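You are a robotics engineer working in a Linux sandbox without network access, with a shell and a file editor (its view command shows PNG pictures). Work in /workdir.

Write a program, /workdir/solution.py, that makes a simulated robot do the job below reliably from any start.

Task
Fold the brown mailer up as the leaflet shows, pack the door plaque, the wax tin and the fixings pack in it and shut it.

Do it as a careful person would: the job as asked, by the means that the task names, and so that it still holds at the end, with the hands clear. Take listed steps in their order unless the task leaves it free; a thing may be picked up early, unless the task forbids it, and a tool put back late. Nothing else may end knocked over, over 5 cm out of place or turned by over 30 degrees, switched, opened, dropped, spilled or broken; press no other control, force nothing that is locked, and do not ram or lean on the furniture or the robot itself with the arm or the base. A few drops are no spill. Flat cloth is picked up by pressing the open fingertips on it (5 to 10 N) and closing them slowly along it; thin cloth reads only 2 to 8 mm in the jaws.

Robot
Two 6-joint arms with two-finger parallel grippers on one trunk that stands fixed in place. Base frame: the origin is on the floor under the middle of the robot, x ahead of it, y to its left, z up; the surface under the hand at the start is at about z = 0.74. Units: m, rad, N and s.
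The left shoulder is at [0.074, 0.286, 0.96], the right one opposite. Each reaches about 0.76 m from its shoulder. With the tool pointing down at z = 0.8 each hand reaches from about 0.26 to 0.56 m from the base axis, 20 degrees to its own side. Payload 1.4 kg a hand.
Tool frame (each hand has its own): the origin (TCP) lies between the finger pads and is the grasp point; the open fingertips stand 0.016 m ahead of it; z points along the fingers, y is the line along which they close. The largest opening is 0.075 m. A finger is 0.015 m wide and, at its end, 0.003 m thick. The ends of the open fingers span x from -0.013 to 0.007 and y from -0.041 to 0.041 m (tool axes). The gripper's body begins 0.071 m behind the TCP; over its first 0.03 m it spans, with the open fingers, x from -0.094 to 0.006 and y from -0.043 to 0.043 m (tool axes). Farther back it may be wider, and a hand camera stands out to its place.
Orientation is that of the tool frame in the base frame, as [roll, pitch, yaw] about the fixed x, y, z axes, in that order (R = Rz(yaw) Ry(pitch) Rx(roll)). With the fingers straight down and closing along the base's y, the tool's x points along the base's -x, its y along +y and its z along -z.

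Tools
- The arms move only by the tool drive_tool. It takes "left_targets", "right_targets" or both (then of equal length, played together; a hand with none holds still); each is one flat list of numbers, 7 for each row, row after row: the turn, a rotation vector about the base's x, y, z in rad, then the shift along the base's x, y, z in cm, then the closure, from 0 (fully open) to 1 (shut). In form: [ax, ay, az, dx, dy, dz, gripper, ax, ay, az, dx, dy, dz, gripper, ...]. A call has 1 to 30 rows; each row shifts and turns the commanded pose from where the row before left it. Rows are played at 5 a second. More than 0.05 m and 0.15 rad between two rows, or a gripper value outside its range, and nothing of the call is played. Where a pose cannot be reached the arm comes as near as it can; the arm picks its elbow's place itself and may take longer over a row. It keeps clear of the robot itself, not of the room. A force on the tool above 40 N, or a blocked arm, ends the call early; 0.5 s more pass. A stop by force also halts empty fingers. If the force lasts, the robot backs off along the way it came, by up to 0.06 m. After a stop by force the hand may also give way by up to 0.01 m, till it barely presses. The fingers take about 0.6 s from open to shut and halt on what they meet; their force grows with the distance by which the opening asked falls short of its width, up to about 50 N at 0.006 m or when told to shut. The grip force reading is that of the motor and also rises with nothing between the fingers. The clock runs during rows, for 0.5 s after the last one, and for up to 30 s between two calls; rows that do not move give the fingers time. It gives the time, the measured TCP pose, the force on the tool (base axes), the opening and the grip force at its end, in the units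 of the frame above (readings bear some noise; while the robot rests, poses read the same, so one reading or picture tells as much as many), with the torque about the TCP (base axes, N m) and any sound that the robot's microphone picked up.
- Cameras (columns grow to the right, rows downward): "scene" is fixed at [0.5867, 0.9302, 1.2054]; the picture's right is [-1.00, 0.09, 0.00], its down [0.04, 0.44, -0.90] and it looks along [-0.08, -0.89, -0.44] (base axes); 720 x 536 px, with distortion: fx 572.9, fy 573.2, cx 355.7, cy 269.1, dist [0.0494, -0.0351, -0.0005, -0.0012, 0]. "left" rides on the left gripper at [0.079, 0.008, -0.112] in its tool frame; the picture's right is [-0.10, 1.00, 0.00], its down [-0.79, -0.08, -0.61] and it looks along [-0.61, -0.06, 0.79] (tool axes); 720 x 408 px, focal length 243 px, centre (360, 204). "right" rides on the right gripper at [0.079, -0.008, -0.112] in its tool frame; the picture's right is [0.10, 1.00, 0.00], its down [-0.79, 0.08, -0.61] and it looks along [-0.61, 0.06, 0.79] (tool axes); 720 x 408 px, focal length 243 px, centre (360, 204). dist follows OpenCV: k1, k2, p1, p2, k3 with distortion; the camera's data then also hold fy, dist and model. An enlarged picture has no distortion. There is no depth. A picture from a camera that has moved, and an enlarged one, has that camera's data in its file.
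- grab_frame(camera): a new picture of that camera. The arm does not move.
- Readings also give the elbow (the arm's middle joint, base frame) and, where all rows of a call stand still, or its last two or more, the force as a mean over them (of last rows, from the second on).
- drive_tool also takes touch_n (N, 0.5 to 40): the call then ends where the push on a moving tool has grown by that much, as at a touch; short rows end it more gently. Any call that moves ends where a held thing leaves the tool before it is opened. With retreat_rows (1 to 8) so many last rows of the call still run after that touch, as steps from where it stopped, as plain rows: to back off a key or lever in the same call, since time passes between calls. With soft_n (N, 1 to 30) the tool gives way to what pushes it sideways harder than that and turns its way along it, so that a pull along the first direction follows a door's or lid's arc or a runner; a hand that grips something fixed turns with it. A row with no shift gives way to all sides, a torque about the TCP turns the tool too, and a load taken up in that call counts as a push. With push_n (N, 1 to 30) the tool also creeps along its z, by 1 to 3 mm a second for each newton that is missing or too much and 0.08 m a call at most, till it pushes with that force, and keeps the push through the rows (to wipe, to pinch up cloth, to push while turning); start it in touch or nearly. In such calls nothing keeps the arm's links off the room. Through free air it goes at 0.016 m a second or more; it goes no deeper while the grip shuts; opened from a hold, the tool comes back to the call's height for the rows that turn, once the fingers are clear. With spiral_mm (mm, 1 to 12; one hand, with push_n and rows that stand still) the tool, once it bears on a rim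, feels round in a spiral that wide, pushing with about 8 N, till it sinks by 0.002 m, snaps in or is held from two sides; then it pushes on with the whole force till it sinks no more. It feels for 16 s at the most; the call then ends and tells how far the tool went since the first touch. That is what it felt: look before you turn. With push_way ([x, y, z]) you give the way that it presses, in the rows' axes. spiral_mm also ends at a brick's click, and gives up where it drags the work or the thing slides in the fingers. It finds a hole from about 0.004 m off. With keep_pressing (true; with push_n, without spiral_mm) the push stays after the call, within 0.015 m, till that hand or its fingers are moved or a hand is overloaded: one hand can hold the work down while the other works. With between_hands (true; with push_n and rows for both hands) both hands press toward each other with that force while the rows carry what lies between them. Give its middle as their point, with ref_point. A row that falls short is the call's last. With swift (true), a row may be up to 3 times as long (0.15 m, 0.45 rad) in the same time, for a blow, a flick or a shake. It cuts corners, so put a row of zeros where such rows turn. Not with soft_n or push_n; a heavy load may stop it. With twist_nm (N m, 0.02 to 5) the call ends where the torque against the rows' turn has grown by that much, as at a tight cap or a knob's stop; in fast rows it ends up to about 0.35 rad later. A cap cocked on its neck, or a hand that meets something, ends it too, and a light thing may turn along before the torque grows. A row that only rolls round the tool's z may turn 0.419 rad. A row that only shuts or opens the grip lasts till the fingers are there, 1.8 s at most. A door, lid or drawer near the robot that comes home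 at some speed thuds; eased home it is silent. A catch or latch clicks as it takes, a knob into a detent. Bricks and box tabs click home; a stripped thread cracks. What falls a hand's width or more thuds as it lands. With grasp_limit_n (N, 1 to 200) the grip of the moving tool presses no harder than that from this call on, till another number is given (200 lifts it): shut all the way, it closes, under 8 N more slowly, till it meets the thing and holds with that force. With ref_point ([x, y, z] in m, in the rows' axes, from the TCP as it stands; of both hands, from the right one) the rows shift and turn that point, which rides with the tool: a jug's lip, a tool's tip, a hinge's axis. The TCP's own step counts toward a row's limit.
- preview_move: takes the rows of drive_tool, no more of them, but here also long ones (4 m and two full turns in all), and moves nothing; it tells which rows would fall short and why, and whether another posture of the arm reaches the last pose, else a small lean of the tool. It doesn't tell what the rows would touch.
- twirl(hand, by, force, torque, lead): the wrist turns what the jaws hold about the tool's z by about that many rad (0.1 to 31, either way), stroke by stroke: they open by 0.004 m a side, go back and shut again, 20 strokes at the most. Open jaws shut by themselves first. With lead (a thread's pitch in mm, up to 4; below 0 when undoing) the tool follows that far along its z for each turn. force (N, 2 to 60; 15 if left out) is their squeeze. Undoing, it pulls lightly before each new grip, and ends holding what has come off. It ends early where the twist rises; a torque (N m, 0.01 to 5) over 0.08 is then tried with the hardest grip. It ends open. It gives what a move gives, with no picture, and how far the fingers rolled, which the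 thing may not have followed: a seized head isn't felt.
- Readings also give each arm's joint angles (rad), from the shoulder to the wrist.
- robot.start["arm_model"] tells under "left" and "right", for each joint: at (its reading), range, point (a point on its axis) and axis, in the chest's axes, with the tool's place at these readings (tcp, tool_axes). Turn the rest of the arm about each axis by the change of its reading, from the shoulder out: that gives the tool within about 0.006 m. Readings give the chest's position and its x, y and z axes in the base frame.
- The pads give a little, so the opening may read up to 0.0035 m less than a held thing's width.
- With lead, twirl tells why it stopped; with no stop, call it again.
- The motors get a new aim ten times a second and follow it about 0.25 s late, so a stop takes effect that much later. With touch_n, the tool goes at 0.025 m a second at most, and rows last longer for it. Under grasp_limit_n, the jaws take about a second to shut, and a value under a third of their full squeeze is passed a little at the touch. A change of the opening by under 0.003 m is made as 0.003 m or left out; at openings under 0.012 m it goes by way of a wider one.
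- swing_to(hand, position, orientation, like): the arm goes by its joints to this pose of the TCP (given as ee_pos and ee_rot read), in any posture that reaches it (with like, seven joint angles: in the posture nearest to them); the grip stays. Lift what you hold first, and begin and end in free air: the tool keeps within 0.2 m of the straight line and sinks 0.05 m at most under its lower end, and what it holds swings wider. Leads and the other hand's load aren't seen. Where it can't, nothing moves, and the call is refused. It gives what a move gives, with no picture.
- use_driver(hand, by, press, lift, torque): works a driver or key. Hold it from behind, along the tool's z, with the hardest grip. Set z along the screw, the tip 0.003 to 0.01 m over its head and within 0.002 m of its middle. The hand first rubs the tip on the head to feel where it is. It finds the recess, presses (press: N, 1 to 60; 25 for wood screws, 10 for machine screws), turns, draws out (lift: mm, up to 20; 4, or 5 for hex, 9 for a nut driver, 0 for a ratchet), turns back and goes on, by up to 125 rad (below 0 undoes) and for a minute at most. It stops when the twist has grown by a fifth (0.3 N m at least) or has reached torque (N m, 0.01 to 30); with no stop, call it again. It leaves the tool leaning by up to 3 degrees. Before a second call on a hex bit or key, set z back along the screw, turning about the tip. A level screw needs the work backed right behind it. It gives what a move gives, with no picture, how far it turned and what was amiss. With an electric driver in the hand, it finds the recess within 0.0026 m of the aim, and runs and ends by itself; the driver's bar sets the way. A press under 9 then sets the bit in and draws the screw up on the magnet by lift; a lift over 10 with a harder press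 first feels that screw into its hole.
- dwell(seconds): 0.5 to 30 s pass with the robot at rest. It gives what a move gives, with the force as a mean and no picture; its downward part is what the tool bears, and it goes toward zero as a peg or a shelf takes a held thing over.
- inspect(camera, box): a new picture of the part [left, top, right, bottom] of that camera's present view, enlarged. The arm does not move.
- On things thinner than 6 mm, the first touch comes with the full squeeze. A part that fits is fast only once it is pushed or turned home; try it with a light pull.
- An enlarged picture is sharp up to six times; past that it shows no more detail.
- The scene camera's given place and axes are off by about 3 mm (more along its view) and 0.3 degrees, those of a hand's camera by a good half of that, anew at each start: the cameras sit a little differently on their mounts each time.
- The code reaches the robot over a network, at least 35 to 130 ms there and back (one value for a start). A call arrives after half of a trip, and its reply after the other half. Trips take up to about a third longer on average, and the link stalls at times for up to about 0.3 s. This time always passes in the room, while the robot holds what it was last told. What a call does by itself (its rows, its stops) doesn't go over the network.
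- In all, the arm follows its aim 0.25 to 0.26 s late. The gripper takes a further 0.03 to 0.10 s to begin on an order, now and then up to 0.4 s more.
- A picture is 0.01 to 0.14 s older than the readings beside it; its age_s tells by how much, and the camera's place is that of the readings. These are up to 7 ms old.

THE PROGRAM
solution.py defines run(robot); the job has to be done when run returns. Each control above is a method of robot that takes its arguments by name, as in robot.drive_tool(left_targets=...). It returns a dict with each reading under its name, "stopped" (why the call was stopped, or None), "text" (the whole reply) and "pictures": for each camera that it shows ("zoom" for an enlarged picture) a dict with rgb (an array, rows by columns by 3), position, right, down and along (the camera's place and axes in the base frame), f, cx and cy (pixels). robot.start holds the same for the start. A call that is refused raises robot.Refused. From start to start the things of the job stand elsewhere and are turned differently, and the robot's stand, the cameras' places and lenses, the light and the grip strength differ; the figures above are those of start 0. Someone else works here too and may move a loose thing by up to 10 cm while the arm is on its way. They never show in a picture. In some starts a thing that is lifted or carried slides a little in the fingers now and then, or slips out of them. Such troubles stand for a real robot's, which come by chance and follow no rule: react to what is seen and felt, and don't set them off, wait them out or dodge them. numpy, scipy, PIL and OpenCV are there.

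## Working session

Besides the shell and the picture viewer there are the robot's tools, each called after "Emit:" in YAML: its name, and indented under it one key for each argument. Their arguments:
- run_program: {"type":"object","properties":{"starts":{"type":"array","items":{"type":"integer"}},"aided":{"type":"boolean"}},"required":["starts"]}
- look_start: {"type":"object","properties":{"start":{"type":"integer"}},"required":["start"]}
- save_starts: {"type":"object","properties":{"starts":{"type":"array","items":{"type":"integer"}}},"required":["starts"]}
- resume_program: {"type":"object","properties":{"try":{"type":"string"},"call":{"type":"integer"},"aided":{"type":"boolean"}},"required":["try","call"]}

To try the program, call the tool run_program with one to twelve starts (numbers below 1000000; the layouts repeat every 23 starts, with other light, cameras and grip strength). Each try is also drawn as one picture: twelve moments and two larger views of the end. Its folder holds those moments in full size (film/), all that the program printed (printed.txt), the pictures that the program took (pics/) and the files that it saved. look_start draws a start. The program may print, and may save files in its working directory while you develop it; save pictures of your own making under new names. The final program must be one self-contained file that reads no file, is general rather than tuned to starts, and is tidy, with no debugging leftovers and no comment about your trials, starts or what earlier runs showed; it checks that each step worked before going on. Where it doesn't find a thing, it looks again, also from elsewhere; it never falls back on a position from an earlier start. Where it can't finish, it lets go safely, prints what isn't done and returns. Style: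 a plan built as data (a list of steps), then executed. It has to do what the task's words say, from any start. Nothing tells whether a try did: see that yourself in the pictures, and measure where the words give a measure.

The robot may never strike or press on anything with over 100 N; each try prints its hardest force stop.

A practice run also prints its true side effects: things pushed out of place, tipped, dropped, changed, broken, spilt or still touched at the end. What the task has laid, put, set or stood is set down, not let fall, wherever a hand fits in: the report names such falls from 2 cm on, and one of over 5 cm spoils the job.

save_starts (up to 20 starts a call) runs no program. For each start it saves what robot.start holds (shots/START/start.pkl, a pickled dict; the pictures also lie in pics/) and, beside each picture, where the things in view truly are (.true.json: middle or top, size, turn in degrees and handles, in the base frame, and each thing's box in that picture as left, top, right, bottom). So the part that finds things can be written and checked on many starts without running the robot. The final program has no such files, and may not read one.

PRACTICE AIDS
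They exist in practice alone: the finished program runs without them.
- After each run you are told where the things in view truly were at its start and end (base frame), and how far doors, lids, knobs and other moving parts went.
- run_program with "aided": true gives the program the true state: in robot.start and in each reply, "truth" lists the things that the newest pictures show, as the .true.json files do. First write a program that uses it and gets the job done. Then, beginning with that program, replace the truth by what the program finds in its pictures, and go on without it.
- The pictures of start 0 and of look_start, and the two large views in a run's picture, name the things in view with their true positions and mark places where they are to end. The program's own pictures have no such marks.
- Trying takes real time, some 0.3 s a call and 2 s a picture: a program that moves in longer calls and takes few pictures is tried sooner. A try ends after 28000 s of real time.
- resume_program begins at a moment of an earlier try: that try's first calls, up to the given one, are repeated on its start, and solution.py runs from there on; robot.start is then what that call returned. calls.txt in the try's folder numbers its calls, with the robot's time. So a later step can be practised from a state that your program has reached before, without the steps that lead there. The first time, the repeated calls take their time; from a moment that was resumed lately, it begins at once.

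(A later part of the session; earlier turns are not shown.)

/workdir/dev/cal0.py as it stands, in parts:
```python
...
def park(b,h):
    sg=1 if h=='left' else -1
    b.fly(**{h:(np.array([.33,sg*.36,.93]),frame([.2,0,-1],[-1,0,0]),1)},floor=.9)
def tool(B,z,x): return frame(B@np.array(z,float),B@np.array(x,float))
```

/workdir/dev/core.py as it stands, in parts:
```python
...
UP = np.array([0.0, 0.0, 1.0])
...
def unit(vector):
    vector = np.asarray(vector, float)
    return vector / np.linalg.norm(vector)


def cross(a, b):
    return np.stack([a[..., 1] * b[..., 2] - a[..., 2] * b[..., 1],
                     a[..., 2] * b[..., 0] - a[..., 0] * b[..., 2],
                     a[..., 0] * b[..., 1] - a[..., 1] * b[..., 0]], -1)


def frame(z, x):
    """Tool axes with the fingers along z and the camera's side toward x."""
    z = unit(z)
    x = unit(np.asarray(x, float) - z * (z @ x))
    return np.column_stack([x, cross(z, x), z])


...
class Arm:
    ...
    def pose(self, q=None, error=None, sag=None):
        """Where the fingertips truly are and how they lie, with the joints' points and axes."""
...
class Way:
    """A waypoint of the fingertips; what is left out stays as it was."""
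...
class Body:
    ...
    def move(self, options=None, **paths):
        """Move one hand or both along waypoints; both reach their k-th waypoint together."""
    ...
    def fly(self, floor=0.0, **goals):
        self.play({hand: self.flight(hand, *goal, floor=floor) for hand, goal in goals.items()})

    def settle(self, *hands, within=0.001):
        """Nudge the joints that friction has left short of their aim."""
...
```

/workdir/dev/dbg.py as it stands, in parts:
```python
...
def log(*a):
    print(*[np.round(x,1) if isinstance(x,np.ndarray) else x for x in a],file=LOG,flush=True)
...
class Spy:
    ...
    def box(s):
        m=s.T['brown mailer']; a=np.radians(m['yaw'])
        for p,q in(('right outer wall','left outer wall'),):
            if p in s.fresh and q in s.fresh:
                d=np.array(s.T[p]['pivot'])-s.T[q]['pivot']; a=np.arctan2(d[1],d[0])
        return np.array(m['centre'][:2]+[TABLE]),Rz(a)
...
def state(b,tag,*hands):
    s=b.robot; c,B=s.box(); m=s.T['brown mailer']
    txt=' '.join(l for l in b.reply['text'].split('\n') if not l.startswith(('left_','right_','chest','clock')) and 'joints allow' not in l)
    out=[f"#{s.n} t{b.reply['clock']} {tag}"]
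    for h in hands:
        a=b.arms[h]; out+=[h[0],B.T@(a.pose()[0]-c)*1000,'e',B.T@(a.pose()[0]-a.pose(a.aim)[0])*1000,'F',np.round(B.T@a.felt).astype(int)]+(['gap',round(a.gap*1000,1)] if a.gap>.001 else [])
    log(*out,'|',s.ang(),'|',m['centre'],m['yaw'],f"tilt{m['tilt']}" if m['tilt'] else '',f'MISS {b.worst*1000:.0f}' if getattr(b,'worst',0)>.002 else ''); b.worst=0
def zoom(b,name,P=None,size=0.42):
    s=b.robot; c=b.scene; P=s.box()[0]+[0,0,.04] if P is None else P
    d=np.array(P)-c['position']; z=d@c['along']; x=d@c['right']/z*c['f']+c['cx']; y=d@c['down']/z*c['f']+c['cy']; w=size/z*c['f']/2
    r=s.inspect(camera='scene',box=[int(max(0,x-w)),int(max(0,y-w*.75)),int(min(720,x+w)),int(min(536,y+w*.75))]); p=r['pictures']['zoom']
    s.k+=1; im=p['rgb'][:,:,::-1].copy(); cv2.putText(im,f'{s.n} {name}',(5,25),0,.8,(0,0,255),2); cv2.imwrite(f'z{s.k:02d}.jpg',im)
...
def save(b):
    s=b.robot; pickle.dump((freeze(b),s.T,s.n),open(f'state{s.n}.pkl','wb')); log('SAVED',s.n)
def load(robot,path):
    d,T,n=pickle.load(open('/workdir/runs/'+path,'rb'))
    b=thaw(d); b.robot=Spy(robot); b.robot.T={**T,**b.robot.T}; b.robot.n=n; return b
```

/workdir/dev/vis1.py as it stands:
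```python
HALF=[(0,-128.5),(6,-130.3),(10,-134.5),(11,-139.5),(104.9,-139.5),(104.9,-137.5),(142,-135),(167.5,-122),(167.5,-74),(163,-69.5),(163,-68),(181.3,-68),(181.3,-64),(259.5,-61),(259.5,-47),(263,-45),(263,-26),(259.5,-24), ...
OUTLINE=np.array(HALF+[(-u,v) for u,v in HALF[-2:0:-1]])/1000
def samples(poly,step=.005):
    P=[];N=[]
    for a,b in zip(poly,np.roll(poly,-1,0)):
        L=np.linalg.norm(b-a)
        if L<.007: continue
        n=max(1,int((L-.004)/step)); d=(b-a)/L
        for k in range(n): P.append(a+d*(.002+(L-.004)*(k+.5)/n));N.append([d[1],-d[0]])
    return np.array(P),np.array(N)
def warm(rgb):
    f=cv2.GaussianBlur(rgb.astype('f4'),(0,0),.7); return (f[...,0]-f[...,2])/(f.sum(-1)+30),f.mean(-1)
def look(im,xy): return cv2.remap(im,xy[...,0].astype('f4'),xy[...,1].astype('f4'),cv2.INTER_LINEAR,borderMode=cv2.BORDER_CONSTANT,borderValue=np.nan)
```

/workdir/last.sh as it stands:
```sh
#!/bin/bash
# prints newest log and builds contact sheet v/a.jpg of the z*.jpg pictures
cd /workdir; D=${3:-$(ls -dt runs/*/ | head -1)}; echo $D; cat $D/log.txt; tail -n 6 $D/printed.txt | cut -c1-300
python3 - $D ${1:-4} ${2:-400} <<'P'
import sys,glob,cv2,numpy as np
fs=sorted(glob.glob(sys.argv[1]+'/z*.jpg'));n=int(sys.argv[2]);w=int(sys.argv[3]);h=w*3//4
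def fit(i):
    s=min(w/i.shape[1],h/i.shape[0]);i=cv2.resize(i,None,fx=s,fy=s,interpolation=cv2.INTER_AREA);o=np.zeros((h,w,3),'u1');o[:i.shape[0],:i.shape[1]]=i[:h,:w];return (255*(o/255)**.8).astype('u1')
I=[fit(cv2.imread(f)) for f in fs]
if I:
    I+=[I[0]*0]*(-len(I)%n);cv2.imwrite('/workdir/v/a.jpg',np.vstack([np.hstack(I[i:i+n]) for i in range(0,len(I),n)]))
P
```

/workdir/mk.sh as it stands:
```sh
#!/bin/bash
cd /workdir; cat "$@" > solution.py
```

Emit:
resume_program:
  try: "016_start5"
  call: 40
  aided: true

```text
start 5: the program crashed; ended at 80 s after 6 calls; force stops 0; side effects: mailer is still touched; mailer front is still touched; picture: runs/017_start5/film.png
truly, at the start (base frame, m): brown mailer middle [0.444, 0.097, 0.741], turned -68.0 degrees; door plaque middle [0.565, -0.219, 0.765], turned 102.0 degrees; brown mailer inside top [0.448, 0.099, 0.743], turned -68.0 degrees; wax tin middle [0.486, -0.232, 0.765], turned 99.0 degrees; fixings pack middle [0.407, -0.244, 0.765], turned 94.0 degrees; brown mailer front wall middle [0.349, 0.059, 0.741], turned to 0.0 degrees (shut 90.0, open 0.0); brown mailer right front ear middle [0.401, -0.066, 0.741], turned to -0.0 degrees (shut 90.0, open 0.0); order board middle [0.486, -0.232, 0.748], turned 99.0 degrees; brown mailer left front ear middle [0.299, 0.184, 0.741], turned to -0.0 degrees (shut 90.0, open 0.0); brown mailer right inner wall middle [0.529, -0.11, 0.741], turned to 0.0 degrees (shut 90.0, open 0.0); brown mailer right wall top middle [0.514, -0.074, 0.741], turned to 0.0 degrees (shut 90.0, open 0.0); brown mailer right outer wall middle [0.499, -0.037, 0.741], turned to 0.0 degrees (shut 90.0, open 0.0); brown mailer left outer wall middle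 [0.39, 0.232, 0.741], turned to 0.0 degrees (shut 90.0, open 0.0); brown mailer left wall top middle [0.375, 0.269, 0.741], turned to 0.0 degrees (shut 90.0, open 0.0); brown mailer left inner wall middle [0.36, 0.305, 0.741], turned to 0.0 degrees (shut 90.0, open 0.0); brown mailer back wall middle [0.54, 0.136, 0.741], turned to -0.0 degrees (shut 90.0, open 0.0)
truly, at the end (base frame, m): brown mailer middle [0.445, 0.098, 0.741], turned -68.0 degrees; door plaque middle [0.565, -0.219, 0.765], turned 102.0 degrees; brown mailer inside top [0.448, 0.099, 0.743], turned -68.0 degrees; wax tin middle [0.486, -0.232, 0.765], turned 99.0 degrees; fixings pack middle [0.407, -0.244, 0.765], turned 94.0 degrees; brown mailer front wall middle [0.349, 0.059, 0.741], turned to -0.0 degrees (shut 90.0, open 0.0); brown mailer right front ear middle [0.402, -0.066, 0.742], turned to 0.0 degrees (shut 90.0, open 0.0); brown mailer left outer wall middle [0.39, 0.232, 0.742], turned to 0.0 degrees (shut 90.0, open 0.0); brown mailer back wall middle [0.54, 0.137, 0.741], turned to 0.0 degrees (shut 90.0, open 0.0); brown mailer left back ear middle [0.488, 0.261, 0.742], turned to 0.0 degrees (shut 90.0, open 0.0); brown mailer left wall top middle [0.375, 0.269, 0.742], turned to 0.0 degrees (shut 90.0, open 0.0); brown mailer left front ear middle [0.299, 0.184, 0.742], turned to 0.0 degrees (shut 90.0, open 0.0); brown mailer right outer wall middle [0.499, -0.037, 0.742], turned to 0.0 degrees (shut 90.0, open 0.0); brown mailer left inner wall middle [0.36, 0.305, 0.742], turned to 0.0 degrees (shut 90.0, open 0.0); brown mailer right wall top middle [0.515, -0.074, 0.742], turned to -0.0 degrees (shut 90.0, open 0.0); brown mailer lid middle [0.634, 0.175, 0.742],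 turned to -0.0 degrees (shut 90.0, open 0.0)
truly, parts that move: brown mailer front wall turns from 90 (shut) to 0 (open) degrees: 0 at the start, 0 to 0 on the way, -0 at the end; brown mailer right front ear turns from 90 (shut) to 0 (open) degrees: -0 at the start, -0 to -0 on the way, 0 at the end; brown mailer left front ear turns from 90 (shut) to 0 (open) degrees: -0 at the start, -0 to -0 on the way, 0 at the end; brown mailer right inner wall turns from 90 (shut) to 0 (open) degrees: 0 at the start, 0 to 0 on the way, 0 at the end; brown mailer right wall top turns from 90 (shut) to 0 (open) degrees: 0 at the start, 0 to 0 on the way, -0 at the end; brown mailer right outer wall turns from 90 (shut) to 0 (open) degrees: 0 at the start, 0 to 0 on the way, 0 at the end; brown mailer left outer wall turns from 90 (shut) to 0 (open) degrees: 0 at the start, 0 to 0 on the way, 0 at the end; brown mailer left wall top turns from 90 (shut) to 0 (open) degrees: 0 at the start, 0 to 0 on the way, 0 at the end
Traceback (most recent call last):
  File "solution.py", line 407, in run
    b.move(right=[Way(W(u,v0,z0),force=B@[0,N/3,-.5]),Way(force=B@[0,N*2/3,-1]),Way(force=B@[0,N,-1])],left=[Way(force=B@[0,-N*k/3,-14]) for k in(1,2,3)]); state(b,'in','right')
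    ~~~~~~^^^^^^^^^^^^^^^^^^^^^^^^^^^^^^^^^^^^^^^^^^^^^^^^^^^^^^^^^^^^^^^^^^^^^^^^^^^^^^^^^^^^^^^^^^^^^^^^^^^^^^^^^^^^^^^^^^^^^^^^^^^^^^^^^^^^^^^^^^^^^^^^
  File "solution.py", line 244, in move
    self.play({hand: sum(self.trace(hand, ways, counts), []) for hand, ways in paths.items()}, **(options or {}))
    ~~~~~~~~~^^^^^^^^^^^^^^^^^^^^^^^^^^^^^^^^^^^^^^^^^^^^^^^^^^^^^^^^^^^^^^^^^^^^^^^^^^^^^^^^^^^^^^^^^^^^^^^^^^^^
  File "solution.py", line 211, in play
    raise Trouble("a pose was out of reach")
<run_path>.Trouble: a pose was out of reach
```

```bash
cd /workdir && ./last.sh 4 400
```

```text
runs/017_start5/
--- closed0
#45 t79.0 down r [  54.  -147.6   -0.3] e [-0.5 -0.9 -0.3] F [0 1 5] |  | [0.444, 0.097, 0.741] -68.0  
   !#46 left hand out of reach, approached as far as the arm can: row 3 (row 3: the arm would meet the other arm; short by 0.01 m and 0.035 rad) ['left hand out of reach, approached as far as the arm can'] None
  File "solution.py", line 244, in move
    self.play({hand: sum(self.trace(hand, ways, counts), []) for hand, ways in paths.items()}, **(options or {}))
    ~~~~~~~~~^^^^^^^^^^^^^^^^^^^^^^^^^^^^^^^^^^^^^^^^^^^^^^^^^^^^^^^^^^^^^^^^^^^^^^^^^^^^^^^^^^^^^^^^^^^^^^^^^^^^
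  File "solution.py", line 211, in play
    raise Trouble("a pose was out of reach")
<run_path>.Trouble: a pose was out of reach
```

```bash
cd /workdir && cat > dev/e6.py <<'E'
def run(robot):
    b=load(robot,'016_start5/state40.pkl')
    c,B=b.robot.box(); W=lambda *p: c+B@np.array(p)/1000
    L,R=b.arms['left'],b.arms['right']
    b.move(left=[Way(force=[0,0,0]),Way(W(-50,20,25)),Way(W(-80,25,20),tool(B,[.6,0,-1],[-1,-.3,0])),Way(W(-80,25,2),step=.006),Way(),Way(force=[0,0,-8]),Way(force=B@[2,0,-16])]); state(b,'hold','left'); save(b)
    for name,z,x,g,off,N in[('closed0',[-.0,0,-1],[1,0,0],1,3,7),('pad',[-.0,.08,-1],[1,0,0],0,-37.5,7),('closed8',[0,.14,-1],[1,0,0],1,3,7),('pad4',[-.0,.08,-1],[1,0,0],0,-37.5,4)]:
        log('---',name)
        Rr=tool(B,z,x); u=75; z0=0 if g==1 else 3; v0=-139.5-off
        b.fly(right=(W(u,v0-4,12+z0),Rr,g),floor=.76); b.settle('right')
        b.move(right=[Way(W(u,v0-4,z0),step=.003),Way(force=[0,0,-.5])]); state(b,'down','right')
        b.move(right=[Way(W(u,v0,z0),force=B@[0,N/3,-.5]),Way(force=B@[0,N*2/3,-1]),Way(force=B@[0,N,-1])]); state(b,'in','right')
        b.move(right=[Way(W(u,v0,z0+6),force=B@[0,N,0],step=.003)]); state(b,'up6','right')
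        b.move(right=[Way(W(u,v0+1,z0+12),step=.003)]); state(b,'up12','right'); zoom(b,name,W(u,-120,30),.25)
        b.move(right=[Way(force=[0,0,0]),Way(W(u,v0-8,z0+12))]); state(b,'back','right')
        if b.robot.T['front wall']['now']>1.5:
            Rr=tool(B,[0,0,-1],[1,0,0]); b.fly(right=(W(u,-132,25),Rr,1),floor=.775); b.move(right=[Way(W(u,-132,2),step=.005),Way(force=[0,0,-3]),Way(W(u,-132,25),force=[0,0,0])]); state(b,'flat','right')
E
./mk.sh dev/core.py dev/dbg.py dev/vis1.py dev/cal0.py dev/e6.py
```

```text
(no output)
```

Emit:
resume_program:
  try: "016_start5"
  call: 40
  aided: true

```text
start 5: the program ran to its end; ended at 118 s after 40 calls; force stops 0; side effects: mailer is still touched; picture: runs/018_start5/film.png
truly, at the start (base frame, m): brown mailer middle [0.444, 0.097, 0.741], turned -68.0 degrees; door plaque middle [0.565, -0.219, 0.765], turned 102.0 degrees; brown mailer inside top [0.448, 0.099, 0.743], turned -68.0 degrees; wax tin middle [0.486, -0.232, 0.765], turned 99.0 degrees; fixings pack middle [0.407, -0.244, 0.765], turned 94.0 degrees; brown mailer front wall middle [0.349, 0.059, 0.741], turned to 0.0 degrees (shut 90.0, open 0.0); brown mailer right front ear middle [0.401, -0.066, 0.741], turned to -0.0 degrees (shut 90.0, open 0.0); order board middle [0.486, -0.232, 0.748], turned 99.0 degrees; brown mailer left front ear middle [0.299, 0.184, 0.741], turned to -0.0 degrees (shut 90.0, open 0.0); brown mailer right inner wall middle [0.529, -0.11, 0.741], turned to 0.0 degrees (shut 90.0, open 0.0); brown mailer right wall top middle [0.514, -0.074, 0.741], turned to 0.0 degrees (shut 90.0, open 0.0); brown mailer right outer wall middle [0.499, -0.037, 0.741], turned to 0.0 degrees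 (shut 90.0, open 0.0); brown mailer left outer wall middle [0.39, 0.232, 0.741], turned to 0.0 degrees (shut 90.0, open 0.0); brown mailer left wall top middle [0.375, 0.269, 0.741], turned to 0.0 degrees (shut 90.0, open 0.0); brown mailer left inner wall middle [0.36, 0.305, 0.741], turned to 0.0 degrees (shut 90.0, open 0.0); brown mailer back wall middle [0.54, 0.136, 0.741], turned to -0.0 degrees (shut 90.0, open 0.0)
truly, at the end (base frame, m): brown mailer middle [0.452, 0.097, 0.741], turned -65.0 degrees; fixings pack middle [0.407, -0.244, 0.765], turned 94.0 degrees; brown mailer left outer wall middle [0.389, 0.228, 0.742], turned to 0.0 degrees (shut 90.0, open 0.0); brown mailer right front ear middle [0.418, -0.068, 0.742], turned to 0.0 degrees (shut 90.0, open 0.0); brown mailer front wall middle [0.359, 0.053, 0.742], turned to 1.0 degrees (shut 90.0, open 0.0); brown mailer left back ear middle [0.486, 0.263, 0.742], turned to 0.0 degrees (shut 90.0, open 0.0); brown mailer left wall top middle [0.372, 0.264, 0.742], turned to -0.0 degrees (shut 90.0, open 0.0); brown mailer back wall middle [0.545, 0.142, 0.741], turned to 0.0 degrees (shut 90.0, open 0.0); brown mailer left front ear middle [0.302, 0.176, 0.742], turned to 0.0 degrees (shut 90.0, open 0.0); brown mailer left inner wall middle [0.355, 0.3, 0.742], turned to -0.0 degrees (shut 90.0, open 0.0); brown mailer right outer wall middle [0.514, -0.034, 0.742], turned to 0.0 degrees (shut 90.0, open 0.0); brown mailer right wall top middle [0.531, -0.07, 0.742], turned to 0.0 degrees (shut 90.0, open 0.0); brown mailer left lid wing middle [0.583, 0.298, 0.742], turned to 0.0 degrees (shut 90.0, open 0.0); brown mailer right inner wall middle [0.548, -0.105, 0.742], turned to -0.0 degrees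 (shut 90.0, open 0.0); brown mailer lid middle [0.636, 0.185, 0.741], turned to -0.0 degrees (shut 90.0, open 0.0); brown mailer right back ear middle [0.601, 0.019, 0.742], turned to 0.0 degrees (shut 90.0, open 0.0)
truly, parts that move: brown mailer front wall turns from 90 (shut) to 0 (open) degrees: 0 at the start, 0 to 4.3 on the way, 1 at the end; brown mailer right front ear turns from 90 (shut) to 0 (open) degrees: -0 at the start, -0 to -0 on the way, 0 at the end; brown mailer left front ear turns from 90 (shut) to 0 (open) degrees: -0 at the start, -0 to -0 on the way, 0 at the end; brown mailer right inner wall turns from 90 (shut) to 0 (open) degrees: 0 at the start, 0 to 0 on the way, -0 at the end; brown mailer right wall top turns from 90 (shut) to 0 (open) degrees: 0 at the start, 0 to 0 on the way, 0 at the end; brown mailer right outer wall turns from 90 (shut) to 0 (open) degrees: 0 at the start, 0 to 0 on the way, 0 at the end; brown mailer left outer wall turns from 90 (shut) to 0 (open) degrees: 0 at the start, 0 to 0 on the way, 0 at the end; brown mailer left wall top turns from 90 (shut) to 0 (open) degrees: 0 at the start, 0 to 0 on the way, -0 at the end
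```

```bash
cd /workdir && ./last.sh 4 400
```

```text
runs/018_start5/
#41 t75.7 hold l [-82.6  21.5   4.2] e [-2.6 -3.7  2.2] F [-4 -1 22] |  | [0.444, 0.097, 0.741] -68.0  
SAVED 41
--- closed0
#46 t82.2 down r [  73.3 -147.5   -0.4] e [-1.2 -0.7 -0.4] F [-1  0  5] |  | [0.444, 0.097, 0.741] -68.0  
#47 t83.4 in r [  71.5 -139.1    0.6] e [3.  9.6 0.6] F [ 1 -6  0] |  | [0.448, 0.097, 0.741] -66.0  
#48 t84.6 up6 r [  71.2 -139.     2.9] e [ 3.8 10.8 -3.1] F [ 2 -4 -1] | fw=1 | [0.449, 0.097, 0.741] -66.0  
#49 t85.7 up12 r [  71.1 -138.7    6.4] e [ 3.9 10.3 -5.6] F [ 2 -4 -2] | fw=4 | [0.449, 0.097, 0.741] -66.0  
#51 t87.0 back r [  67.3 -159.8    7.9] e [ 0.5 -1.9 -4.1] F [-1  1 -1] |  | [0.449, 0.097, 0.741] -66.0  
--- pad
#55 t91.9 down r [  69.5 -113.4    2.4] e [ 0.9  0.1 -0.6] F [-2 -1  4] gap 74.8 |  | [0.449, 0.097, 0.741] -66.0  
#56 t93.1 in r [ 69.7 -99.8   4.8] e [ 1.8 10.9  1.9] F [ 1 -6  0] gap 75.0 |  | [0.45, 0.097, 0.741] -65.0  
#57 t94.2 up6 r [ 70.1 -98.2   7.3] e [ 2.7 12.8 -1.7] F [ 0 -5 -2] gap 75.0 | fw=1 | [0.45, 0.097, 0.741] -65.0  
#58 t95.4 up12 r [ 69.9 -98.5  11.3] e [ 3.6 12.8 -3.7] F [ 1 -6 -2] gap 75.0 | fw=4 | [0.451, 0.097, 0.741] -65.0  
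#60 t96.7 back r [  69.  -119.4   11.9] e [ 3.8  1.3 -3.1] F [ 0  1 -1] gap 74.8 | fw=1 | [0.451, 0.097, 0.741] -65.0  
--- closed8
#65 t102.4 down r [  64.2 -157.1   -0. ] e [ 1.2 -0.  -0. ] F [-1  0  4] | fw=1 | [0.451, 0.097, 0.741] -65.0  
#66 t103.7 in r [  57.  -109.2   13.4] e [-6.2 44.  13.4] F [ 0 -1  0] | fw=1 | [0.451, 0.097, 0.741] -65.0  
#67 t104.8 up6 r [ 53.7 -99.4  25. ] e [-9.4 53.7 19. ] F [ 0  0 -2] | fw=1 | [0.451, 0.097, 0.741] -65.0  
#68 t106.0 up12 r [ 54.5 -98.   32.3] e [-8.7 54.2 20.3] F [ 0  1 -1] | fw=1 | [0.451, 0.097, 0.741] -65.0  
#70 t107.3 back r [  66.6 -159.1    9.5] e [ 3.9  2.  -2.5] F [-1  1 -1] | fw=1 | [0.451, 0.097, 0.741] -65.0  
--- pad4
#75 t112.9 down r [  64.  -117.     2.6] e [-1.4 -0.3 -0.4] F [-1  0  5] gap 74.9 | fw=1 | [0.451, 0.097, 0.741] -65.0  
#76 t114.1 in r [  62.8 -101.     4.3] e [-2.8 11.7  1.4] F [ 0 -4  1] gap 75.0 | fw=1 | [0.451, 0.097, 0.741] -65.0  
#77 t115.3 up6 r [ 63.1 -99.2   7.3] e [-2.6 13.5 -1.7] F [ 0 -2 -3] gap 75.0 | fw=2 | [0.451, 0.097, 0.741] -65.0  
#78 t116.5 up12 r [  62.8 -100.4   10.6] e [-2.5 12.2 -4.4] F [ 0 -2 -2] gap 75.0 | fw=4 | [0.452, 0.097, 0.741] -65.0  
#80 t117.6 back r [  65.7 -123.2   10.9] e [ 1.  -1.6 -4.1] F [-1  1 -1] gap 75.0 | fw=1 | [0.452, 0.097, 0.741] -65.0  
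```

```bash
cd /workdir && cat > dev/e6.py <<'E'
def run(robot):
    b=load(robot,'016_start5/state40.pkl')
    c,B=b.robot.box(); W=lambda *p: c+B@np.array(p)/1000
    L,R=b.arms['left'],b.arms['right']
    b.move(left=[Way(force=[0,0,0]),Way(W(-50,20,25)),Way(W(-65,15,20),tool(B,[.6,0,-1],[-1,0,0]),0),Way(W(-65,15,2),step=.006),Way(),Way(force=[0,0,-8]),Way(force=B@[2,0,-18])]); state(b,'hold','left')
    u=50; N=4; H=-66.4; r=73.1; Rr=tool(B,[0,.08,-1],[1,0,0]); off=B@[0,.0375,.003]
    def P(a,r=r): a=np.radians(a); return W(u,H-r*np.cos(a),r*np.sin(a))+off
    def F(a,n,t=0): a=np.radians(a); return B@[0,n*np.cos(a)+t*np.sin(a),-n*np.sin(a)*.5+t*np.cos(a)]
    b.fly(right=(P(0)+B@[0,-.004,.012],Rr,0),floor=.76); b.settle('right')
    b.move(right=[Way(P(0)+B@[0,-.004,0],step=.003),Way(force=[0,0,-.5])]); state(b,'down','right')
    b.move(right=[Way(P(0),force=B@[0,N/3,-.5]),Way(force=B@[0,N*2/3,-1]),Way(force=B@[0,N,-1])]); state(b,'in','right')
    for a in (5,10,15,20,30,45):
        b.move(right=[Way(P(a),force=F(a,N,1.5),step=.003)]); state(b,str(a),'right')
    zoom(b,'45',W(u,-120,30),.3); save(b)
    b.move(right=[Way(force=[0,0,0]),Way(P(20,r+10),step=.006)]); state(b,'free','right'); zoom(b,'free',W(u,-120,30),.3); save(b)
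E
./mk.sh dev/core.py dev/dbg.py dev/vis1.py dev/cal0.py dev/e6.py
```

```text
(no output)
```

Emit:
resume_program:
  try: "016_start5"
  call: 40
  aided: true

```text
start 5: the program ran to its end; ended at 94 s after 16 calls; force stops 0; side effects: mailer is still touched; picture: runs/019_start5/film.png
truly, at the start (base frame, m): brown mailer middle [0.444, 0.097, 0.741], turned -68.0 degrees; door plaque middle [0.565, -0.219, 0.765], turned 102.0 degrees; brown mailer inside top [0.448, 0.099, 0.743], turned -68.0 degrees; wax tin middle [0.486, -0.232, 0.765], turned 99.0 degrees; fixings pack middle [0.407, -0.244, 0.765], turned 94.0 degrees; brown mailer front wall middle [0.349, 0.059, 0.741], turned to 0.0 degrees (shut 90.0, open 0.0); brown mailer right front ear middle [0.401, -0.066, 0.741], turned to -0.0 degrees (shut 90.0, open 0.0); order board middle [0.486, -0.232, 0.748], turned 99.0 degrees; brown mailer left front ear middle [0.299, 0.184, 0.741], turned to -0.0 degrees (shut 90.0, open 0.0); brown mailer right inner wall middle [0.529, -0.11, 0.741], turned to 0.0 degrees (shut 90.0, open 0.0); brown mailer right wall top middle [0.514, -0.074, 0.741], turned to 0.0 degrees (shut 90.0, open 0.0); brown mailer right outer wall middle [0.499, -0.037, 0.741], turned to 0.0 degrees (shut 90.0, open 0.0); brown mailer left outer wall middle [0.39, 0.232, 0.741], turned to 0.0 degrees (shut 90.0, open 0.0); brown mailer left wall top middle [0.375, 0.269, 0.741], turned to 0.0 degrees (shut 90.0, open 0.0); brown mailer left inner wall middle [0.36, 0.305, 0.741], turned to 0.0 degrees (shut 90.0, open 0.0); brown mailer back wall middle [0.54, 0.136, 0.741], turned to -0.0 degrees (shut 90.0, open 0.0)
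truly, at the end (base frame, m): brown mailer middle [0.445, 0.097, 0.741], turned -68.0 degrees; door plaque middle [0.565, -0.219, 0.765], turned 102.0 degrees; brown mailer inside top [0.449, 0.099, 0.743], turned -68.0 degrees; fixings pack middle [0.407, -0.244, 0.765], turned 94.0 degrees; brown mailer front wall middle [0.35, 0.058, 0.742], turned to 0.3 degrees (shut 90.0, open 0.0); brown mailer left outer wall middle [0.39, 0.231, 0.742], turned to 0.0 degrees (shut 90.0, open 0.0); brown mailer right front ear middle [0.402, -0.066, 0.742], turned to 0.0 degrees (shut 90.0, open 0.0); brown mailer left back ear middle [0.488, 0.261, 0.742], turned to 0.0 degrees (shut 90.0, open 0.0); brown mailer left wall top middle [0.375, 0.268, 0.742], turned to -0.0 degrees (shut 90.0, open 0.0); brown mailer back wall middle [0.541, 0.136, 0.741], turned to 0.0 degrees (shut 90.0, open 0.0); brown mailer left front ear middle [0.3, 0.183, 0.742], turned to 0.0 degrees (shut 90.0, open 0.0); brown mailer right outer wall middle [0.5, -0.037, 0.742], turned to -0.0 degrees (shut 90.0, open 0.0); brown mailer left inner wall middle [0.36, 0.304, 0.742], turned to -0.0 degrees (shut 90.0, open 0.0); brown mailer right wall top middle [0.515, -0.074, 0.742], turned to -0.0 degrees (shut 90.0, open 0.0); brown mailer left lid wing middle [0.588, 0.29, 0.742], turned to 0.0 degrees (shut 90.0, open 0.0); brown mailer right inner wall middle [0.53, -0.11, 0.742], turned to -0.0 degrees (shut 90.0, open 0.0)
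truly, parts that move: brown mailer front wall turns from 90 (shut) to 0 (open) degrees: 0 at the start, 0 to 6.8 on the way, 0.3 at the end; brown mailer right front ear turns from 90 (shut) to 0 (open) degrees: -0 at the start, -0 to -0 on the way, 0 at the end; brown mailer left front ear turns from 90 (shut) to 0 (open) degrees: -0 at the start, -0 to -0 on the way, 0 at the end; brown mailer right inner wall turns from 90 (shut) to 0 (open) degrees: 0 at the start, 0 to 0 on the way, -0 at the end; brown mailer right wall top turns from 90 (shut) to 0 (open) degrees: 0 at the start, 0 to 0 on the way, -0 at the end; brown mailer right outer wall turns from 90 (shut) to 0 (open) degrees: 0 at the start, 0 to 0 on the way, -0 at the end; brown mailer left outer wall turns from 90 (shut) to 0 (open) degrees: 0 at the start, 0 to 0 on the way, 0 at the end; brown mailer left wall top turns from 90 (shut) to 0 (open) degrees: 0 at the start, 0 to 0 on the way, -0 at the end
```

```bash
cd /workdir && ./last.sh 2 600
```

```text
runs/019_start5/
#41 t76.1 hold l [-66.8  10.7   3.8] e [-1.4 -3.4  1.8] F [-4 -2 24] gap 74.5 |  | [0.445, 0.097, 0.741] -68.0  
#46 t82.4 down r [  50.  -106.3    3.4] e [0.4 0.6 0.4] F [0 0 5] gap 75.0 |  | [0.445, 0.097, 0.741] -68.0  
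#47 t83.6 in r [  49.7 -100.8    3.7] e [0.5 2.4 0.7] F [ 0 -5  1] gap 75.0 |  | [0.445, 0.097, 0.741] -68.0  
#48 t84.8 5 r [ 50.1 -99.8   6.5] e [ 1.   3.1 -2.9] F [ 0 -4 -2] gap 75.0 | fw=2 | [0.445, 0.097, 0.741] -68.0  
#49 t86.0 10 r [ 50.1 -99.1  10.1] e [ 1.   3.  -5.6] F [ 1 -4 -3] gap 75.0 | fw=4 | [0.445, 0.097, 0.741] -68.0  
#50 t87.1 15 r [ 50.5 -98.   14.2] e [ 1.4  2.7 -7.8] F [ 0 -3 -4] gap 75.0 | fw=7 | [0.445, 0.097, 0.741] -68.0  
#51 t88.5 20 r [ 59.5 -86.9  23.2] e [10.3 11.9 -4.8] F [ 1  0 -3] gap 74.9 |  | [0.445, 0.097, 0.741] -68.0  
#52 t90.1 30 r [ 64.6 -83.4  33. ] e [15.4 10.  -6.5] F [ 1 -1 -6] gap 75.0 |  | [0.445, 0.097, 0.741] -68.0  
#53 t92.0 45 r [ 69.3 -85.8  39.6] e [ 20.   -4.  -15.1] F [ 3 -5 -5] gap 74.8 |  | [0.445, 0.097, 0.741] -68.0  
SAVED 54
#55 t94.1 free r [  53.8 -107.1   29.2] e [ 4.7  1.1 -2.3] F [-1  2  0] gap 75.0 |  | [0.445, 0.097, 0.741] -68.0  
SAVED 56
```

View /workdir/v/a.jpg

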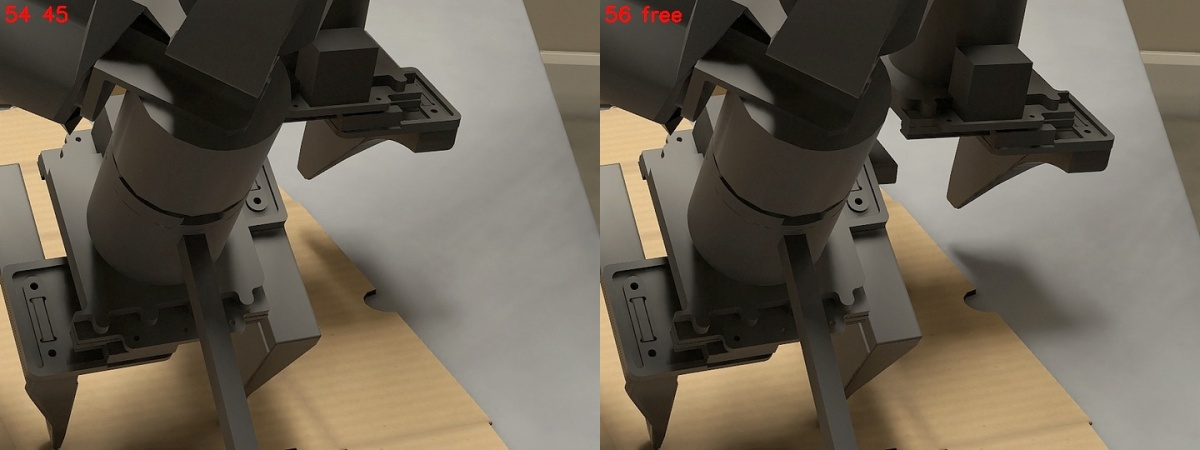

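```bash
cd /workdir && ls runs/019_start5 runs/019_start5/film
```

```text
runs/019_start5:
calls.txt
film
film.png
log.txt
pics
printed.txt
solution.py
state54.pkl
state56.pkl
z01.jpg
z02.jpg

runs/019_start5/film:
00_72s.png
01_72s.png
02_78s.png
03_78s.png
04_78s.png
05_84s.png
06_84s.png
07_90s.png
08_90s.png
09_90s.png
10_94s.png
11_94s.png
```

```bash
cd /workdir && cat > dev/e7.py <<'E'
def run(robot):
    b=load(robot,'011_start5/state30.pkl')
    for a in b.arms.values(): a.drift=a.lean.copy(); a.haste=2
    park(b,'right'); L=b.arms['left']; cam=np.array(b.scene['position']); out=[]
    P=np.array([.40,.33,.90]); d=unit((cam-P-[0,0,.08])); side=unit(np.cross(d,UP)); down=-unit(np.cross(side,d))
    if down[2]>0: down=-down
    for name,x,g in[('side',side if side[0]<0 else -side,1),('side',side if side[0]<0 else -side,0),('back',-d,0),('back',-d,1)]:
        b.fly(left=(P,frame(down,x),g)); b.move(left=[Way(),Way(),Way()]); state(b,name,'left')
        for Q,size in((P-down*.12,.42),(P-down*.04,.16)):
            c=b.scene; e=Q-c['position']; z=e@c['along']; xx=e@c['right']/z*c['f']+c['cx']; y=e@c['down']/z*c['f']+c['cy']; w=size/z*c['f']/2
            p=b.robot.inspect(camera='scene',box=[int(max(0,xx-w)),int(max(0,y-w*.75)),int(min(720,xx+w)),int(min(536,y+w*.75))])['pictures']['zoom']
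            out.append((name,g,p,L.pose()))
    pickle.dump(out,open('grip.pkl','wb'))
E
./mk.sh dev/core.py dev/dbg.py dev/vis1.py dev/cal0.py dev/e7.py
```

```text
(no output)
```

Emit:
resume_program:
  try: "011_start5"
  call: 30
  aided: true

```text
start 5: the program ran to its end; ended at 71 s after 17 calls; force stops 0; side effects: none; picture: runs/020_start5/film.png
truly, at the start (base frame, m): brown mailer middle [0.444, 0.097, 0.741], turned -68.0 degrees; door plaque middle [0.565, -0.219, 0.765], turned 102.0 degrees; brown mailer inside top [0.448, 0.099, 0.743], turned -68.0 degrees; wax tin middle [0.486, -0.232, 0.765], turned 99.0 degrees; fixings pack middle [0.407, -0.244, 0.765], turned 94.0 degrees; brown mailer front wall middle [0.349, 0.059, 0.741], turned to 0.0 degrees (shut 90.0, open 0.0); brown mailer right front ear middle [0.401, -0.066, 0.741], turned to -0.0 degrees (shut 90.0, open 0.0); order board middle [0.486, -0.232, 0.748], turned 99.0 degrees; brown mailer left front ear middle [0.299, 0.184, 0.741], turned to -0.0 degrees (shut 90.0, open 0.0); brown mailer right inner wall middle [0.529, -0.11, 0.741], turned to 0.0 degrees (shut 90.0, open 0.0); brown mailer right wall top middle [0.514, -0.074, 0.741], turned to 0.0 degrees (shut 90.0, open 0.0); brown mailer right outer wall middle [0.499, -0.037, 0.741], turned to 0.0 degrees (shut 90.0, open 0.0); brown mailer left outer wall middle [0.39, 0.232, 0.741], turned to 0.0 degrees (shut 90.0, open 0.0); brown mailer left wall top middle [0.375, 0.269, 0.741], turned to 0.0 degrees (shut 90.0, open 0.0); brown mailer left inner wall middle [0.36, 0.305, 0.741], turned to 0.0 degrees (shut 90.0, open 0.0); brown mailer back wall middle [0.54, 0.136, 0.741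], turned to -0.0 degrees (shut 90.0, open 0.0)
truly, at the end (base frame, m): brown mailer middle [0.444, 0.097, 0.741], turned -68.0 degrees; door plaque middle [0.565, -0.219, 0.765], turned 102.0 degrees; brown mailer inside top [0.448, 0.099, 0.743], turned -68.0 degrees; wax tin middle [0.486, -0.232, 0.765], turned 99.0 degrees; fixings pack middle [0.407, -0.244, 0.765], turned 94.0 degrees; brown mailer left inner wall middle [0.36, 0.305, 0.741], turned to 0.0 degrees (shut 90.0, open 0.0); brown mailer left wall top middle [0.375, 0.269, 0.741], turned to 0.0 degrees (shut 90.0, open 0.0); brown mailer left outer wall middle [0.39, 0.232, 0.741], turned to 0.0 degrees (shut 90.0, open 0.0); brown mailer left back ear middle [0.488, 0.261, 0.741], turned to 0.0 degrees (shut 90.0, open 0.0); brown mailer left front ear middle [0.299, 0.184, 0.741], turned to -0.0 degrees (shut 90.0, open 0.0); brown mailer left lid wing middle [0.587, 0.29, 0.741], turned to 0.0 degrees (shut 90.0, open 0.0); order board middle [0.486, -0.232, 0.748], turned 99.0 degrees; brown mailer back wall middle [0.54, 0.136, 0.741], turned to -0.0 degrees (shut 90.0, open 0.0); brown mailer front wall middle [0.349, 0.059, 0.741], turned to 0.0 degrees (shut 90.0, open 0.0); brown mailer lid middle [0.634, 0.174, 0.741], turned to 0.0 degrees (shut 90.0, open 0.0); brown mailer right front ear middle [0.401, -0.066, 0.741], turned to -0.0 degrees (shut 90.0, open 0.0)
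truly, parts that move: brown mailer front wall turns from 90 (shut) to 0 (open) degrees: 0 at the start, 0 to 0 on the way, 0 at the end; brown mailer right front ear turns from 90 (shut) to 0 (open) degrees: -0 at the start, -0 to -0 on the way, -0 at the end; brown mailer left front ear turns from 90 (shut) to 0 (open) degrees: -0 at the start, -0 to -0 on the way, -0 at the end; brown mailer right inner wall turns from 90 (shut) to 0 (open) degrees: 0 at the start, 0 to 0 on the way, 0 at the end; brown mailer right wall top turns from 90 (shut) to 0 (open) degrees: 0 at the start, 0 to 0 on the way, 0 at the end; brown mailer right outer wall turns from 90 (shut) to 0 (open) degrees: 0 at the start, 0 to 0 on the way, 0 at the end; brown mailer left outer wall turns from 90 (shut) to 0 (open) degrees: 0 at the start, 0 to 0 on the way, 0 at the end; brown mailer left wall top turns from 90 (shut) to 0 (open) degrees: 0 at the start, 0 to 0 on the way, 0 at the end
```

```bash
cd /workdir && cat $(ls -dt runs/*/ | head -1)/log.txt && cat > an7.py <<'E'
import pickle,glob,os,cv2,numpy as np
D=max(glob.glob('runs/*/'),key=os.path.getmtime); out=pickle.load(open(D+'grip.pkl','rb'))
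def rect(p,pose,name,lo,hi,zlo,zhi,s,plane):
    tip,R=pose[:2]; tcp=tip-R@[-.002,0,.016]
    a=np.arange(lo,hi,1/s)/1000; z=np.arange(zlo,zhi,1/s)/1000; A,Z=np.meshgrid(a,z)
    T=np.stack([A,0*A+plane,Z],-1) if name=='side' else np.stack([0*A+plane,A,Z],-1)
    d=T@R.T+tcp-p['position']; zz=d@p['along']; x=d@p['right']/zz*p['f']+p['cx']-.5; y=d@p['down']/zz*p['f']+p['cy']-.5
    im=cv2.remap(p['rgb'][:,:,::-1].copy(),x.astype('f4'),y.astype('f4'),cv2.INTER_LINEAR); im=(255*(im/255)**.5).astype('u1')
    st=20 if s<4 else 10
    for k in range(lo//st*st+st,hi,st): 
        cv2.line(im,(int((k-lo)*s),0),(int((k-lo)*s),im.shape[0]),(0,200,255) if k else (0,0,255),1) if k%(2*st)==0 else 0; cv2.putText(im,str(k),(int((k-lo)*s),12),0,.35,(0,0,255),1) if k%(2*st)==0 else 0
    for k in range(zlo//st*st+st,zhi,st):
        if k%(2*st)==0: cv2.line(im,(0,int((k-zlo)*s)),(im.shape[1],int((k-zlo)*s)),(0,200,255) if k else (0,0,255),1); cv2.putText(im,str(k),(0,int((k-zlo)*s)-2),0,.35,(0,0,255),1)
    return im
big=[rect(p,pose,n,*((-140,120) if n=='side' else (-130,130)),-270,25,1.7,0 if n=='side' else -.044) for n,g,p,pose in out[0::2]]
cv2.imwrite('v/a.jpg',np.hstack(big))
sm=[rect(p,pose,n,*((-75,25) if n=='side' else (-50,50)),-80,22,4.4,(0 if n=='side' else -.005)) for n,g,p,pose in out[1::2]]
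cv2.imwrite('v/b.jpg',np.hstack(sm))
E
python3 an7.py
```

```text
#33 t60.8 side l [-231.3   45.3  160.8] e [ 1.2 -1.2  0.8] F [-1 -3 -1] |  | [0.444, 0.097, 0.741] -68.0  MISS 39
#37 t63.5 side l [-230.7   45.1  160.5] e [ 1.8 -1.4  0.5] F [-2 -1  0] gap 74.8 |  | [0.444, 0.097, 0.741] -68.0  
#41 t68.2 back l [-233.4   47.   158. ] e [-0.9  0.5 -2.1] F [1 2 0] gap 74.8 |  | [0.444, 0.097, 0.741] -68.0  
#45 t70.9 back l [-233.4   47.   158. ] e [-0.9  0.5 -2.1] F [0 2 0] |  | [0.444, 0.097, 0.741] -68.0  
```

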